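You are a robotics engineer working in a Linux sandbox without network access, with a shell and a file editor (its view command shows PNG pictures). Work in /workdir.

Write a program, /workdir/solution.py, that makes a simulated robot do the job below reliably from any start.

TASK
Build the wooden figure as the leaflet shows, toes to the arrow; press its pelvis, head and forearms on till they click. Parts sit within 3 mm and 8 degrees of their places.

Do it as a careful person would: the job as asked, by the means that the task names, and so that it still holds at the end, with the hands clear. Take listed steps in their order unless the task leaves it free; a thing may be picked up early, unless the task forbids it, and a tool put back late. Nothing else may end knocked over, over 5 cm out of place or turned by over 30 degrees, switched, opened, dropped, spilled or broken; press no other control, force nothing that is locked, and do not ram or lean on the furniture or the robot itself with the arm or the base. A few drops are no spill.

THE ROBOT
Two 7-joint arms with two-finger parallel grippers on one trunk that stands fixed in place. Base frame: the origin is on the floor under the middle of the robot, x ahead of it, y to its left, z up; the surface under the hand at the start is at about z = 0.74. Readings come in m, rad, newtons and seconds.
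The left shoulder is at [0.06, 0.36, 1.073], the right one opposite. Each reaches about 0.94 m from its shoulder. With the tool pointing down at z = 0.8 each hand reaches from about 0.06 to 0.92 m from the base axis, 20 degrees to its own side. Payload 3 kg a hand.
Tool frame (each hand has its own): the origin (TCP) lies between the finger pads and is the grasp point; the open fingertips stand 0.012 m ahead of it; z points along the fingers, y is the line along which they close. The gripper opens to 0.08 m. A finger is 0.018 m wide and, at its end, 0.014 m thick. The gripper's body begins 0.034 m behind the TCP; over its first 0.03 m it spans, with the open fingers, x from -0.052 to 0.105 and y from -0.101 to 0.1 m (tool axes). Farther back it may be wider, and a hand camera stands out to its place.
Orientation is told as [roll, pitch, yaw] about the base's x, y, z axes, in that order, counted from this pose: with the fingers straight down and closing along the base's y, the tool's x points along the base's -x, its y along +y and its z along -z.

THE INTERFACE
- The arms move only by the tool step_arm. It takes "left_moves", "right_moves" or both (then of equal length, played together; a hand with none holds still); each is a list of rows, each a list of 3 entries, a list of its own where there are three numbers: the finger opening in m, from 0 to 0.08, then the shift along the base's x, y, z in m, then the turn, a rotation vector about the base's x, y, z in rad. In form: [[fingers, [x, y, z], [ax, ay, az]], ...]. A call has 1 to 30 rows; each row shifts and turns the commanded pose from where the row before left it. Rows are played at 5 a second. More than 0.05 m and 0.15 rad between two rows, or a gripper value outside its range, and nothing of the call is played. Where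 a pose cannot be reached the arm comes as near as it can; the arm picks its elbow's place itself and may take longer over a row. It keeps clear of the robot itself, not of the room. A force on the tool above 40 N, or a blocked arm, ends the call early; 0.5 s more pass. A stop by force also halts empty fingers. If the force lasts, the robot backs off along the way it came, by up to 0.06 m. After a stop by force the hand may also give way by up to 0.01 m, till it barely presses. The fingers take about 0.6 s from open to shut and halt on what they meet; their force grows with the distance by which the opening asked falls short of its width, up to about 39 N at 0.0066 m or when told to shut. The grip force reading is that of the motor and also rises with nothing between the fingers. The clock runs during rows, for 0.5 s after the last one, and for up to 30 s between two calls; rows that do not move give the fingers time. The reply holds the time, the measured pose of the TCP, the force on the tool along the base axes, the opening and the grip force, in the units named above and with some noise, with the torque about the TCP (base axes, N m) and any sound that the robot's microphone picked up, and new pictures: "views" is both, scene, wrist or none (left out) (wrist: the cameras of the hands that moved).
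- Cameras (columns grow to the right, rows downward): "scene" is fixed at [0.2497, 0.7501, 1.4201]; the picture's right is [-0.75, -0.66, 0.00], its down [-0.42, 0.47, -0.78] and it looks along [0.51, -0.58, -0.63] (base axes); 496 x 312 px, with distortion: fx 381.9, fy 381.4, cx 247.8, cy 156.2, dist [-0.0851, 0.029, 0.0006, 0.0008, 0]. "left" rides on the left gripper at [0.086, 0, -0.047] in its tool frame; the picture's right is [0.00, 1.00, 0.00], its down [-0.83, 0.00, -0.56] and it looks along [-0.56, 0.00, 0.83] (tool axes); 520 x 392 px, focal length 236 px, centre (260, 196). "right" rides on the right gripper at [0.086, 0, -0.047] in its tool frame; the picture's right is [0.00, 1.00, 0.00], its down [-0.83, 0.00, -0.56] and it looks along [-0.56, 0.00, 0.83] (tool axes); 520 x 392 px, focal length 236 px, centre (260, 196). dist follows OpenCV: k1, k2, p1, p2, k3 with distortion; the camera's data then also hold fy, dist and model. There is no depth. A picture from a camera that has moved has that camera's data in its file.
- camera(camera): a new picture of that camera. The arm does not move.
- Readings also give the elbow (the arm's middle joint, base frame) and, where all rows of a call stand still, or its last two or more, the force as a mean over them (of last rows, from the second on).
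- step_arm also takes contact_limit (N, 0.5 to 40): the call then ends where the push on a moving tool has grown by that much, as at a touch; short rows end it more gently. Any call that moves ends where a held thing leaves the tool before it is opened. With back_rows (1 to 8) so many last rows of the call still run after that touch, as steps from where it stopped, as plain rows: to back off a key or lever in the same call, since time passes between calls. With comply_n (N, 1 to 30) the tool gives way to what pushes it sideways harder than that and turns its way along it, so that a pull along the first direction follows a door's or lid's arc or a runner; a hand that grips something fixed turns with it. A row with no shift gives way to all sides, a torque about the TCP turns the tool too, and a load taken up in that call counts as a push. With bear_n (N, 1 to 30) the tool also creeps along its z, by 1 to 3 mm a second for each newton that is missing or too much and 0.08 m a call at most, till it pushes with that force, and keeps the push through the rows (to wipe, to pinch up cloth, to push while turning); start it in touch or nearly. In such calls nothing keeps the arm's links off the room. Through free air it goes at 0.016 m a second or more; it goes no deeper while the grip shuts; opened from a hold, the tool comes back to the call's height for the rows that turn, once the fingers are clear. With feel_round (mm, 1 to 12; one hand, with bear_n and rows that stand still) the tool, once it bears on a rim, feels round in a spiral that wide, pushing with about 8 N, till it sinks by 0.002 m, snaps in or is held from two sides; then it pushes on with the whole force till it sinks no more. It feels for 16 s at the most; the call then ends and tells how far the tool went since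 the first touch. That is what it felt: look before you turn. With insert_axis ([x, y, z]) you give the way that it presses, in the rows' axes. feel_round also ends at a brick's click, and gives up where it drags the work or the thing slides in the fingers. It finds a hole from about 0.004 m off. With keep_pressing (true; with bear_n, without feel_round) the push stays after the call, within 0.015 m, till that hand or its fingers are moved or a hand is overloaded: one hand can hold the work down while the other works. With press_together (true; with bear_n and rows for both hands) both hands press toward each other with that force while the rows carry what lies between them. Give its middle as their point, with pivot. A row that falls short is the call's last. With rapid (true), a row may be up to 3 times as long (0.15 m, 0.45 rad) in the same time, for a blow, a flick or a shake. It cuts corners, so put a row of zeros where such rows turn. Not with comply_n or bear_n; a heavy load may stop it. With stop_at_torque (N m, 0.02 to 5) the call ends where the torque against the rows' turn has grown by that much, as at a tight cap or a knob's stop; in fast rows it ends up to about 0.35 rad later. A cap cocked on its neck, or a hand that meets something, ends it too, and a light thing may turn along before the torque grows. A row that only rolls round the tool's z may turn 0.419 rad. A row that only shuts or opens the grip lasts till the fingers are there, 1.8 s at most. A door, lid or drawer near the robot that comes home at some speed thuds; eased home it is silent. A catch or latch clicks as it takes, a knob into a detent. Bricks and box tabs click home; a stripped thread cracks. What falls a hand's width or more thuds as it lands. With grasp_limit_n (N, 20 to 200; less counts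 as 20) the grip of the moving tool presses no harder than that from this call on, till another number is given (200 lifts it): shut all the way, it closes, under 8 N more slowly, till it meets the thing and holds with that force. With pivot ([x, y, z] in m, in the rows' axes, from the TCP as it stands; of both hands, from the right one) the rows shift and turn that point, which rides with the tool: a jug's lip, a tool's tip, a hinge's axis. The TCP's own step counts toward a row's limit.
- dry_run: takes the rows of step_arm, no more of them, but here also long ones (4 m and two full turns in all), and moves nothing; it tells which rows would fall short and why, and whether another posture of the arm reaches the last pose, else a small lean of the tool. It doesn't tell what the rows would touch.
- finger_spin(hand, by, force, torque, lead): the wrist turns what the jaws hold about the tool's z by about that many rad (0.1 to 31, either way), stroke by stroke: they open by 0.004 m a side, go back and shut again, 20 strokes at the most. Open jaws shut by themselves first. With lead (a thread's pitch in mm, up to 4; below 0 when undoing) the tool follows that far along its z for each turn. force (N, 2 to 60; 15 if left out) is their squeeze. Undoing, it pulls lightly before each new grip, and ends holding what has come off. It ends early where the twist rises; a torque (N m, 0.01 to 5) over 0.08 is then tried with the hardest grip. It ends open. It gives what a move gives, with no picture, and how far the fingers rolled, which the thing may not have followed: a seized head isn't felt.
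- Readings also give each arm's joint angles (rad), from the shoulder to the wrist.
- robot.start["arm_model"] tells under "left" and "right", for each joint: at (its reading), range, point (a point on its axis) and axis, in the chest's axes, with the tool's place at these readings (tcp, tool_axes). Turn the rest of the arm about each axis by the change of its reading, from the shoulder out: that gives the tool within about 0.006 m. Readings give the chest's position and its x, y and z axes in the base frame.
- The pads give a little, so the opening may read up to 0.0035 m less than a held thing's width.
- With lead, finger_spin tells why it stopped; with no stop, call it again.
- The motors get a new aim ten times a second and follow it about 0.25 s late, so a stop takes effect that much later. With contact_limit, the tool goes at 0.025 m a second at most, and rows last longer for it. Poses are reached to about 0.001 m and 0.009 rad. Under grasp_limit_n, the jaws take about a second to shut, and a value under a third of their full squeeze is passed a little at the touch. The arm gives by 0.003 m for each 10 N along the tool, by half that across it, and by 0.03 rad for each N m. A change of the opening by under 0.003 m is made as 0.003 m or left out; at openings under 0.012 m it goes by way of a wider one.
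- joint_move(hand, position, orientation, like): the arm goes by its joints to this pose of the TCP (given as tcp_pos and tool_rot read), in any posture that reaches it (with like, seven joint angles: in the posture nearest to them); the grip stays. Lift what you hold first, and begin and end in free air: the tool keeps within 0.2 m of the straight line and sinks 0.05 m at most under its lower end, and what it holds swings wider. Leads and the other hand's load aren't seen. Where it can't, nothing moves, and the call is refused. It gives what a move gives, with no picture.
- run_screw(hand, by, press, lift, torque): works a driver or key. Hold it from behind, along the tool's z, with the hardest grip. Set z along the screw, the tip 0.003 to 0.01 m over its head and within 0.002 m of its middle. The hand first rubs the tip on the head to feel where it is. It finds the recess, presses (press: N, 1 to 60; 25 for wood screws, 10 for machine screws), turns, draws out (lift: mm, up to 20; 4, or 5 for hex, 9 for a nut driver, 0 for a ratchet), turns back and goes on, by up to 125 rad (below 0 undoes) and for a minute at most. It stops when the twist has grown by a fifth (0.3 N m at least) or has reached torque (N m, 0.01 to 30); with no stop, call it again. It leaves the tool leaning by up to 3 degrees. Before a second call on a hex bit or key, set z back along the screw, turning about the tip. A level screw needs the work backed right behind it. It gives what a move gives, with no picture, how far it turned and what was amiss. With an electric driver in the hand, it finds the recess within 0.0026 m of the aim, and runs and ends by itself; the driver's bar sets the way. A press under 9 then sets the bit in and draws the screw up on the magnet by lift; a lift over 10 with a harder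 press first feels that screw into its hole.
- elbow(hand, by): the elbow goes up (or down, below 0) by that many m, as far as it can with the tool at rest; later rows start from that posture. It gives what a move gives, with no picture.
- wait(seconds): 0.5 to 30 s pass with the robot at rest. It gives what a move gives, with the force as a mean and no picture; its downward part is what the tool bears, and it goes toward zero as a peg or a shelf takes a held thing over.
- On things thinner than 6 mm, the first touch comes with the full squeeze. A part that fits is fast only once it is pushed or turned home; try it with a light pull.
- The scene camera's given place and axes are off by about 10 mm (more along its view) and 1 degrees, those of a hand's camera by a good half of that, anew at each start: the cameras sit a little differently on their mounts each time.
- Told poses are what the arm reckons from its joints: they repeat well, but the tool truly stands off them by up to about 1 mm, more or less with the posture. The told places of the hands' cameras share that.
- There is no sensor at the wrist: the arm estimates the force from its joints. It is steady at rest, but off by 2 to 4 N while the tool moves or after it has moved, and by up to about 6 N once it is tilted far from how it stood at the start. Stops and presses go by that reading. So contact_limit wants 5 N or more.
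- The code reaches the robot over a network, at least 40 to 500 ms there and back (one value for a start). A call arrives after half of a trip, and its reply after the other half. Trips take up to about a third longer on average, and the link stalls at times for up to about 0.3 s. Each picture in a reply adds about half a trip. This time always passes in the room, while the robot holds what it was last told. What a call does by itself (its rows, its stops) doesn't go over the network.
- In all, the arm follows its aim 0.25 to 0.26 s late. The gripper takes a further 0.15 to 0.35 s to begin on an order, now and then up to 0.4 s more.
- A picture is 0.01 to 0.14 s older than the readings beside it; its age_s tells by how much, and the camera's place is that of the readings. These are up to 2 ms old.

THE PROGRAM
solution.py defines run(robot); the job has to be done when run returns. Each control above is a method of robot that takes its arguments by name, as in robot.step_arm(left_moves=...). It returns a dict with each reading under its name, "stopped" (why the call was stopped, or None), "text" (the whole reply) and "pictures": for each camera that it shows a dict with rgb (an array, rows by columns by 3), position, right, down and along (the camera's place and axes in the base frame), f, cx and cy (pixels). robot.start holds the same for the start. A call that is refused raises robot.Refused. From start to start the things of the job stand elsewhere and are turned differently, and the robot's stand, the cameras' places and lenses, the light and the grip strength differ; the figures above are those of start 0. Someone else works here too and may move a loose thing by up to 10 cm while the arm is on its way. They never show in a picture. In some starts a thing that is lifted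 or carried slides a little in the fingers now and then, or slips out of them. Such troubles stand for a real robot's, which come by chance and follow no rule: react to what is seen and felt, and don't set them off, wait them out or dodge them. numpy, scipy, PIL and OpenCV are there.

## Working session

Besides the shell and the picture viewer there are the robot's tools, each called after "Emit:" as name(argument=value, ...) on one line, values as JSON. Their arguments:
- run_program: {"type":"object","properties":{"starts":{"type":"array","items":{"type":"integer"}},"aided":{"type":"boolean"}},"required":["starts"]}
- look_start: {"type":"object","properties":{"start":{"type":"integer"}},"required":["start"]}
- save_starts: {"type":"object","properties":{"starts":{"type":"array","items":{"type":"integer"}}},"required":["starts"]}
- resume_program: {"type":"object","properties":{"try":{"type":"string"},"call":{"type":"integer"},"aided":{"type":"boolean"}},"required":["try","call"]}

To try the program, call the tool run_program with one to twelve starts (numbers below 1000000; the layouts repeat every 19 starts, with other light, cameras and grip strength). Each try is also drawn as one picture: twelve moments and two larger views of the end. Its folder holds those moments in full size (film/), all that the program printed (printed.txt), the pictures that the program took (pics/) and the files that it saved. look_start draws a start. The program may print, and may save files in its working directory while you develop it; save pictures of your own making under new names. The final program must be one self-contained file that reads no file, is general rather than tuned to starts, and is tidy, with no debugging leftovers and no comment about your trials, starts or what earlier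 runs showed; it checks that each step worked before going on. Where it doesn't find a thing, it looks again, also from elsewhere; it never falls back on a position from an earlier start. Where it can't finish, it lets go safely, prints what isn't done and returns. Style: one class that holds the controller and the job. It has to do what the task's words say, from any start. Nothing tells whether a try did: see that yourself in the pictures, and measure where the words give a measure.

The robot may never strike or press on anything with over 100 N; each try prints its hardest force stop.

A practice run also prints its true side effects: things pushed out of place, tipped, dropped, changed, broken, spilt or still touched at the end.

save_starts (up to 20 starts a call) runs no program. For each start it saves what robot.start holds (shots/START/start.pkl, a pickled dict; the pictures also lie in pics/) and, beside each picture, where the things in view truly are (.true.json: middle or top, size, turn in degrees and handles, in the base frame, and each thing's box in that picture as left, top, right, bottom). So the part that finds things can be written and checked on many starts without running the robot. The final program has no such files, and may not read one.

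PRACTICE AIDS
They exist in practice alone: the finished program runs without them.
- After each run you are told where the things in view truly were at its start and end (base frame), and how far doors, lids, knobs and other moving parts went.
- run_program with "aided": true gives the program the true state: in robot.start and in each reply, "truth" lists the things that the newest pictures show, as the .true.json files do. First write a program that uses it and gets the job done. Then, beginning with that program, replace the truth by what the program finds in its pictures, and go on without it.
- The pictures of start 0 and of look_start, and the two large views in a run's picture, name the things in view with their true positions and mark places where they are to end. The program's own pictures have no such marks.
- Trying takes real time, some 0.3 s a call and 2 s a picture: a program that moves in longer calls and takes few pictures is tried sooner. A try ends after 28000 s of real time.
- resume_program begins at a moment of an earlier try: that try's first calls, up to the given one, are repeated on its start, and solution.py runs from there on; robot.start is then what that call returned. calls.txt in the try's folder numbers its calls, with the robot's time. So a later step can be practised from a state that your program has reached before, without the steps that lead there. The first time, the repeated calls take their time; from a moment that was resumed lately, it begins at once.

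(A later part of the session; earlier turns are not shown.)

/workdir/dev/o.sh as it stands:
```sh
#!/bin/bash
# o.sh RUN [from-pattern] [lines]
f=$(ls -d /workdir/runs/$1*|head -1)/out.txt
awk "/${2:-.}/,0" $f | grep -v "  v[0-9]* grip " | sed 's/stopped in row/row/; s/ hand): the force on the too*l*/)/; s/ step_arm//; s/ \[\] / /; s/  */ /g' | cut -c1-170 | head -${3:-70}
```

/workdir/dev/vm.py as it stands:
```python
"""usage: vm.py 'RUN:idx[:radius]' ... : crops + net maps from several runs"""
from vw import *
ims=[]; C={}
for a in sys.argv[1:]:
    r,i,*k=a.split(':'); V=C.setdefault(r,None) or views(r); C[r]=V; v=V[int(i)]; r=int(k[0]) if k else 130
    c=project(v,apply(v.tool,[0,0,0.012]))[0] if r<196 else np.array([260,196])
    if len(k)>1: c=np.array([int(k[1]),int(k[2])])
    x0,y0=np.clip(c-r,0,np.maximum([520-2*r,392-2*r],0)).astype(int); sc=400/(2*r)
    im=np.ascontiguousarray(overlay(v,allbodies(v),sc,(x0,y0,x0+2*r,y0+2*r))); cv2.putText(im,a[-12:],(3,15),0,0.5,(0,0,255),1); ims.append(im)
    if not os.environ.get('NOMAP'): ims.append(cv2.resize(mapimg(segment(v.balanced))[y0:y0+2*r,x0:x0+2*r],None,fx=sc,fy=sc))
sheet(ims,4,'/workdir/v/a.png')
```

View /workdir/v/a.png

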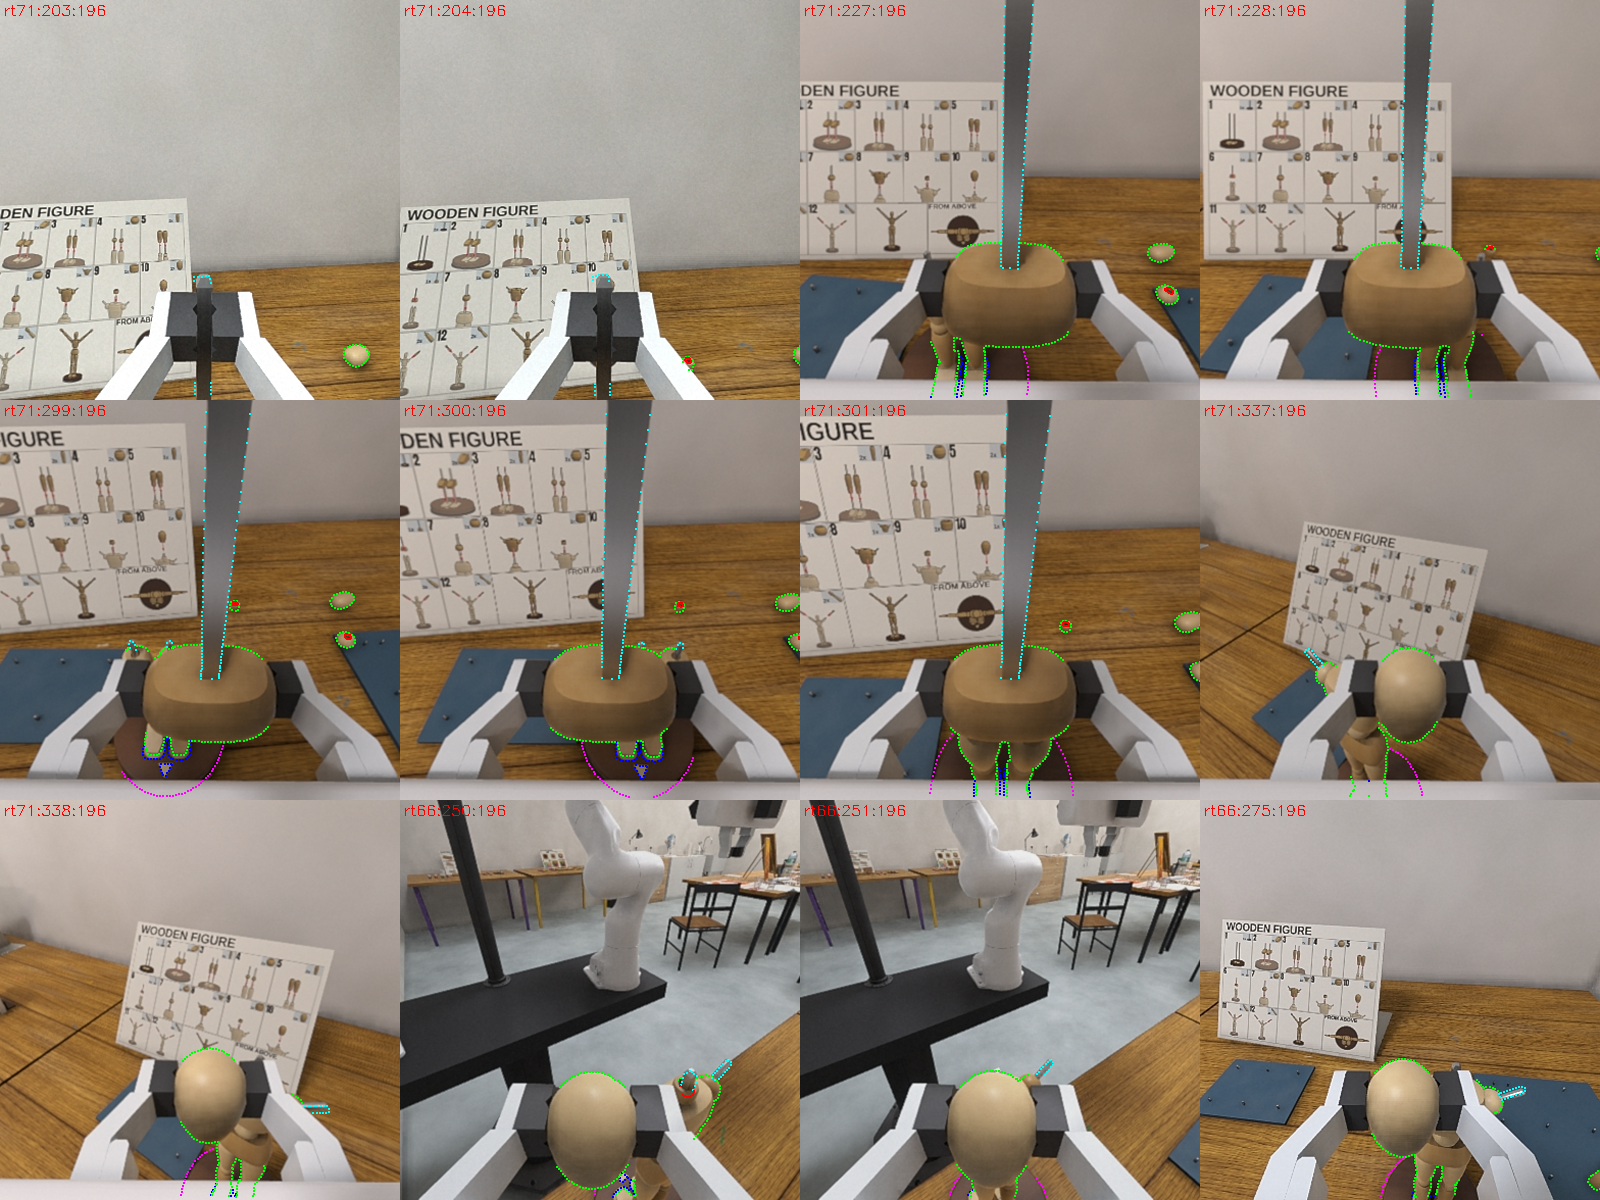

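```bash
cd /workdir/dev; export OPENBLAS_NUM_THREADS=1; for r in 66 68 71; do ./o.sh 025_start$r "== step 29" 14 | grep -v refused; done; ./o.sh 025_start71 "== step 11" 5; grep -A1 "c913 grip" ../runs/025_start71/out.txt; grep -B2 -A3 "didn't close" ../runs/025_start68/out.txt;  ./o.sh 025_start70 "== step 9" 12
```

```text
== step 29 see that the figure stands whole c811 t1866.8 real1214
 v342 sits head False d[-1.3 0.5 4. ] sh1.00/79 err[ 0.1 -0.3 -3.2] tilt0/1 yaw-32/10
!! STUCK no head can be taken @ fetch
v359 stock missing ['head'] lying []
 v360 sits head False d[0.8 0.5 4.4] sh0.98/89 err[-0.8 -0.3 -3.8] tilt0/1 yaw-32/10
!! STUCK no head can be taken @ fetch
v377 stock missing ['head'] lying []
 v378 sits head False d[0.2 0.3 4.9] sh0.99/78 err[-0.7 -0.2 -4. ] tilt0/1 yaw-32/10
!! STUCK no head can be taken @ fetch
== step 29 see that the figure stands whole c454 t1048.2 real802
 v187 sits head True d[-0.1 0.9 2.2] sh0.95/82 err[-1.1 -0.1 -0.4] tilt0/1 yaw-147/-87
 v189 sits upper arm True d[ 0.8 -0.1 1.5] sh0.97/73 err[-2.2 0.3 0.4] tilt50/52 yaw87/-104
 v191 sits upper arm True d[-3.8 -0.2 0.2] sh0.93/94 err[ 3.1 -0.3 2. ] tilt50/52 yaw179/-172
 v193 sits forearm True d[ 2.6 -1.4 0.6] sh0.99/120 
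 v195 sits forearm False d[-4.8 1.5 -1.4] sh0.68/136 
!! STUCK no forearm can be taken @ fetch
v212 stock missing ['forearm'] lying []
 v213 sits head True d[-0.7 1.8 0.2] sh0.93/75 err[-0.2 -0.9 1.4] tilt0/1 yaw-147/-87
 v215 sits upper arm True d[ 0.3 0.7 -0.2] sh1.00/72 err[-1.5 -0.6 2.4] tilt50/52 yaw87/-104
 c526 joint_move lim=None None ['heard: pop'] r F[-0.4 3.3 19.1] p[ 529.1 136.3 1043.4]
 v217 sits upper arm False d[ 2.3 1.2 -5.7] sh0.66/110 err[ 3.9 -2.2 4.7] tilt50/52 yaw179/157
!! STUCK no upper arm can be taken @ fetch
 c528 joint_move lim=None None ['heard: snap'] r F[-0.9 -0.5 1.4] p[ 593.8 -43.3 1187.8]
== step 29 see that the figure stands whole c1073 t2458.2 real1368
 v463 sits head False d[-1.5 0.3 3.9] sh0.94/85 err[ 0.3 -0.7 -2.5] tilt0/1 yaw-154/-100
!! STUCK no head can be taken @ fetch
v480 stock missing lying ['head']
c1113 grip head left at[513.4 669.3 756.2] tilt38 w29+16 cost0.4
!! STUCK the head is not where it was @ lose
v498 stock missing lying []
c1152 grip head left at[535.8 672.1 740.6] tilt0 w29+16 cost-0.5
!! STUCK the head is not where it was @ lose
== step 11 put the right thigh on c237 t581.1 real376
c237 grip thigh left at[540.2 671.1 798.6] tilt38 w24+16 cost13.6
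!! STUCK the thigh is not where it was @ lose
v112 stock missing lying ['pelvis', 'head']
c274 grip thigh left at[539.8 669.6 740.5] tilt0 w24+16 cost-0.3
c913 grip upper arm left at[545.3 671.1 740.6] tilt0 w17+16 cost-0.2
!! STUCK the upper arm is not where it was @ lose
c305 grip chest right at[ 928.9 -124.1  742.3] tilt38 w19+16 cost4.0
   v125 see chest d[-0.1  0.5 -1.1] sh1.00/401 err[-0.2  1.3  1.1] tilt0/0 yaw17/-163
!! STUCK the fingers didn't close on the chest @ grip
   c314 step_arm lim=20 None [] r F[1.  1.8 0. ] p[ 864.6 -144.   830.1]
c314 grip chest right at[ 928.8 -123.7  741.2] tilt38 w5+16 cost4.2
   v127 see chest d[-0.4 -0.1  1.1] sh0.79/248 err[-1.6  1.3  2.1] tilt0/0 yaw17/-163
== step 9 put the right knee on c210 t484.2 real325
c210 grip knee left at[537.7 44.3 739.6] tilt0 w18+16 cost1.1
 v83 see knee d[ 0. -1.3 -0.7] sh1.00/99 err[ 0.7 -1. -1.1] tilt0/0 yaw65/35
 v86 carrier base d[-0.3 0.2 -0.3] a[ 0.1 -0. 0.3] sh0.97/425 err[-0.3 0.2 -0.7] tilt0/0 yaw-90/-90
 v87 carrier base d[ 0.2 -0.2 -0.3] a[ 0. -0. 0.1] sh1.00/77 err[-0.2 -0.1 -1. ] tilt0/0 yaw-90/-90
 v87 c224 over seat [-0.2 -0.3 92.1] pin89 F[ 0.6 -0.2 -0.2]
 v87 c225 over seat [ 0.2 -0.5 81.3] pin89 F[-1.8 -1.5 0.4]
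 v88 c227 over seat [ 3.8 -0.3 47.7] pin89 F[ 1.1 1.2 -0.5]
 v91 carrier base d[-0.1 -0. 0.1] a[-0. -0. -0.1] sh0.97/90 err[-0.4 -0. -0.8] tilt0/0 yaw-90/-90
 v91 c232 over seat [ 0.1 0. 92.4] pin89 F[1.4 0. 0.5]
 v91 c233 over seat [-0.7 -0.6 84.1] pin89 F[0.7 0. 4. ]
 v92 c235 over seat [ 0.1 3. 53.8] pin89 F[ 2. -0.8 0.2]
```

```bash
cd /workdir/dev; export OPENBLAS_NUM_THREADS=1; grep -n "grip knee" ../runs/025_start70/out.txt | sed -n 3,12p | cut -c1-140; grep "step 9" -A22 ../runs/025_start70/out.txt | tail -9 | cut -c1-150; python3 vm.py 025_start70:84:60 025_start70:87:60 025_start70:88:60 025_start70:92:60 025_start71:95:196 025_start66:192:130
```

```text
85:   v88 grip knee d[-3.7  0.6  2.3] a[-2.3  3.3 -0.6] sh0.38/26 err[-0.9 -4.5 -3.4] tilt4/3 yaw31/2
90:   v92 grip knee d[ 2.6  1.  -1.5] a[-16.8 -57.3  -0.3] sh0.88/40 err[-0.4 -5.4 -3.5] tilt59/63 yaw22/12
97:c275 grip knee right at[748.2 -11.4 739.7] tilt15 w18+16 cost1.5
103:   v118 grip knee d[4.9 0.2 0.4] a[-7.7 -0.8  1.9] sh0.81/53 err[-0.7  1.   1.5] tilt7/4 yaw-124/74
108:   v122 grip knee d[ 0.   0.1 -0.1] a[ 0. -0.  0.] sh0.51/47 err[-0.5  1.1  1.8] tilt1/3 yaw-120/78
   c236 step_arm lim=None None ['heard: thud'] l F[ 1.9 -1.1  0.4] p[628.4  -5.7 899.3]
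   v93 sits knee False d[-0.6  0.   0. ] sh0.05/19 err[ -0.3 -28.1  -0.9] tilt0/0 yaw30/-105
   v95 sits knee False d[-0.1 -0.1 -0.3] sh0.02/45 err[ -0.3 -28.1  -0.9] tilt0/0 yaw30/-105
!! STUCK the knee doesn't sit on its pin @ mount
v112 stock missing [] lying ['pelvis', 'head']
c275 grip knee right at[748.2 -11.4 739.7] tilt15 w18+16 cost1.5
   v113 see knee d[ 0.1 -0.4 -0.2] sh1.00/100 err[ 0.3  0.1 -0.4] tilt0/0 yaw-116/106
   v116 carrier base d[ 0.3 -0.1  0.3] a[ 0.  -0.   0.1] sh0.98/380 err[ 0.3 -0.1 -0.6] tilt0/0 yaw-90/-90
   v117 carrier base d[-0.2 -0.1  0.5] a[ 0.1 -0.1 -0.1] sh1.00/65 err[-0.  -0.2 -0.2] tilt0/0 yaw-90/-90
```

View /workdir/v/a.png

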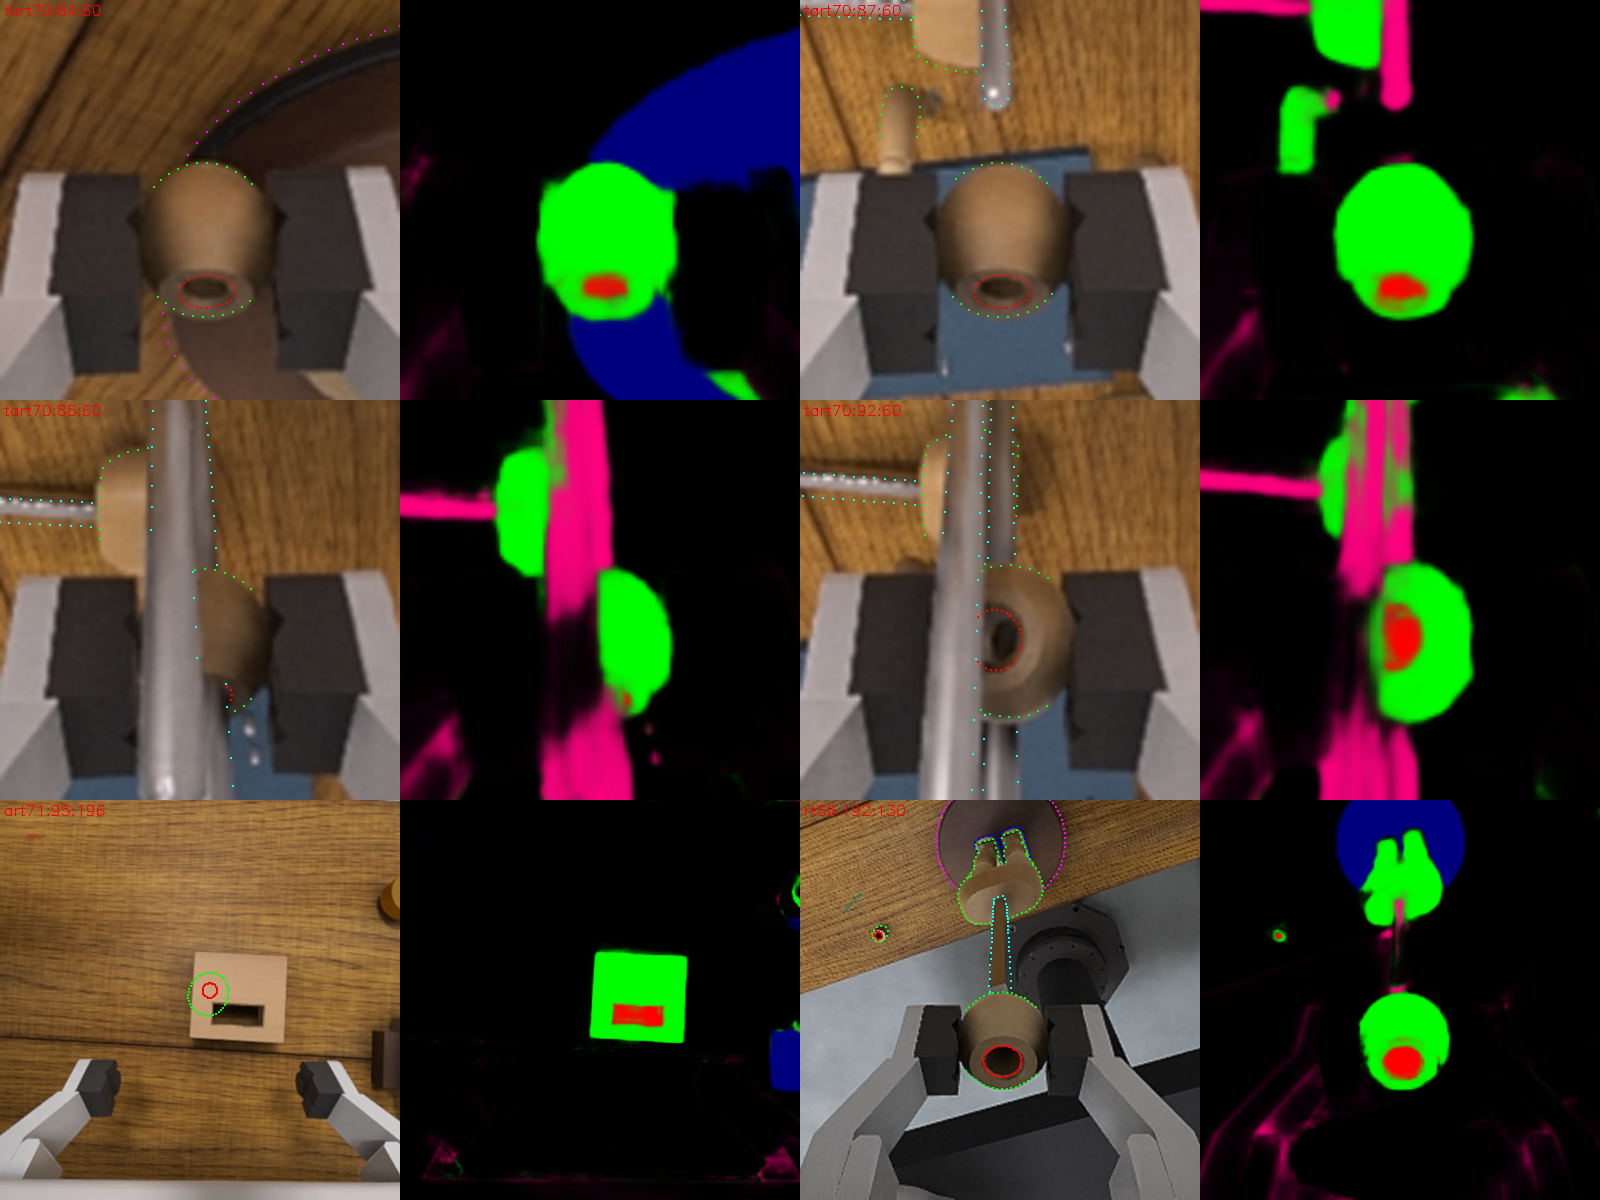

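```bash
cd /workdir/dev; export OPENBLAS_NUM_THREADS=1; grep "grip neck" ../runs/025_start66/out.txt ../runs/025_start68/out.txt ../runs/025_start7?/out.txt ../runs/024_start64/out.txt | cut -c17-170 | sed 's#/out.txt##; s/  */ /g' | head -24; python3 vm.py 024_start64:146:60 024_start64:147:60 025_start66:205:60 025_start66:206:60 025_start66:213:60 025_start66:214:60
```

```text
t66:c34 grip neck left at[608.3 34.2 739.9] tilt0 w17+16 cost1.9
t66: v18 grip neck d[-0. -0.2 -0.5] a[-0. -0.3 -0. ] sh0.81/57 err[0.1 0. 0.3] tilt1/0 yaw-151/70
t66:c487 grip neck left at[533.4 165.2 740.2] tilt0 w17+16 cost0.9
t66: v209 grip neck d[-0. -0.1 -0.6] a[-0. -0.2 0. ] sh0.94/63 err[-0.3 0. 0. ] tilt1/0 yaw148/58
t66: v213 grip neck d[ 5.9 0.4 -4. ] a[-0.2 -0.8 -0. ] sh0.00/0 err[-5.3 -1.6 3.5] tilt3/1 yaw149/99
t66: v217 grip neck d[-1.5 0.2 28. ] a[ 0.1 -26.5 0. ] sh0.84/31 err[ -4.4 -1. -26.8] tilt26/61 yaw147/99
t66: v218 grip neck d[0. 0. 0.] a[ 0. 0. -0.] sh0.00/76 err[ -3.7 -0.5 -27.9] tilt29/59 yaw145/98
t66: v219 grip neck d[0. 0. 0.] a[ 0. 0. -0.] sh0.00/74 err[ -3.2 -1. -27.3] tilt29/58 yaw145/98
t66: v220 grip neck d[0. 0. 0.] a[ 0. 0. -0.] sh0.00/93 err[-11.8 -11. -22. ] tilt0/87 yaw180/132
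t66: v221 grip neck d[0. 0. 0.] a[ 0. 0. -0.] sh0.00/93 err[-12.4 -10.7 -21.9] tilt0/88 yaw180/132
t66:c564 grip neck left at[559.6 201.6 749.1] tilt0 w17+16 cost2.0
t66: v242 grip neck d[-1.3 0.3 -0.1] a[-0. 0.5 0. ] sh1.00/65 err[ 0.5 0.1 -1.3] tilt1/178 yaw90/-12
t68:c331 grip neck right at[ 797.2 -423.3 741.1] tilt0 w17+16 cost0.6
t68: v140 grip neck d[0. 0. 0.1] a[-0. -0.1 -0. ] sh0.00/0 err[-1.2 0.2 1.3] tilt2/1 yaw-149/-122
t70:c409 grip neck right at[ 674. -272.2 741. ] tilt0 w17+16 cost0.8
t71:c740 grip neck right at[ 802.8 -144.1 740.7] tilt0 w17+16 cost1.1
t71: v322 grip neck d[ 0.2 0.1 -1.2] a[-0. -0.6 -0. ] sh0.99/70 err[-0.7 -0.2 0.4] tilt1/0 yaw-102/-35
t64:c364 grip neck right at[871.9 -93.2 740.4] tilt38 w17+16 cost1.8
t64: v146 grip neck d[0. 0. 0.] a[0. 0. 0.] sh0.02/99 err[ 3.1 0.3 -1.2] tilt0/5 yaw-92/-153
t64: v147 grip neck d[0. 0. 0.] a[0. 0. 0.] sh0.26/85 err[ 1.2 -2.5 -0.7] tilt0/5 yaw180/119
t64: v148 grip neck d[0. 0. 0.] a[0. 0. 0.] sh0.28/80 err[ 2.3 -1. -0.6] tilt0/4 yaw-135/164
t64: v149 grip neck d[0. 0. 0.] a[0. 0. 0.] sh0.32/81 err[ 2.1 1.1 -0.4] tilt0/5 yaw-90/-151
t64: v150 grip neck d[0. 0. 0.] a[0. 0. 0.] sh0.23/95 err[ 2.2 1. -0.8] tilt0/5 yaw-90/-151
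t64: v151 grip neck d[0. 0. 0.] a[0. 0. 0.] sh0.42/81 err[ 0.9 2. -0.2] tilt0/5 yaw-45/-105
```

```bash
cd /workdir; ls dev; wc -l dev/*.py
```

```text
__pycache__
build.py
c2.py
cal.py
cal0.pkl
cal5.pkl
cal6.pkl
collect.py
data.py
diag.py
ev.py
find.py
gains.py
harness.py
job.py
jt.py
kin.py
label.py
label2.py
label3.py
label4.py
m1.py
m2.py
m3.py
m4.py
map.py
motion.py
net.pkl
net.py
net0.pkl
net1.pkl
net2.pkl
net3.pkl
net4.pkl
o.sh
offall.sh
offline.py
pack.py
refine.py
s.sh
sh2.py
shapefit.py
shapes.py
show.py
sight.py
stub.txt
sub.py
t1.py
t10.py
t2.py
t3.py
t4.py
t5.py
t6.py
t7.py
t8.py
t9.py
train.py
vision.py
vm.py
vw.py
weights.py
x.py
x2.py
x3.py
    41 dev/build.py
     9 dev/c2.py
    71 dev/cal.py
    46 dev/collect.py
    51 dev/data.py
    26 dev/diag.py
    10 dev/ev.py
   223 dev/find.py
    11 dev/gains.py
   101 dev/harness.py
   645 dev/job.py
    11 dev/jt.py
    91 dev/kin.py
    77 dev/label.py
    29 dev/label2.py
    91 dev/label3.py
     9 dev/label4.py
    22 dev/m1.py
    29 dev/m2.py
     7 dev/m3.py
    13 dev/m4.py
    16 dev/map.py
   281 dev/motion.py
    39 dev/net.py
    68 dev/offline.py
     8 dev/pack.py
    43 dev/refine.py
     7 dev/sh2.py
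    89 dev/shapefit.py
   135 dev/shapes.py
    13 dev/show.py
   221 dev/sight.py
     4 dev/sub.py
    13 dev/t1.py
    18 dev/t10.py
    17 dev/t2.py
     6 dev/t3.py
     9 dev/t4.py
    32 dev/t5.py
    16 dev/t6.py
    21 dev/t7.py
    25 dev/t8.py
     8 dev/t9.py
   108 dev/train.py
   246 dev/vision.py
    11 dev/vm.py
    29 dev/vw.py
   253 dev/weights.py
    20 dev/x.py
     5 dev/x2.py
    16 dev/x3.py
  3390 total
```

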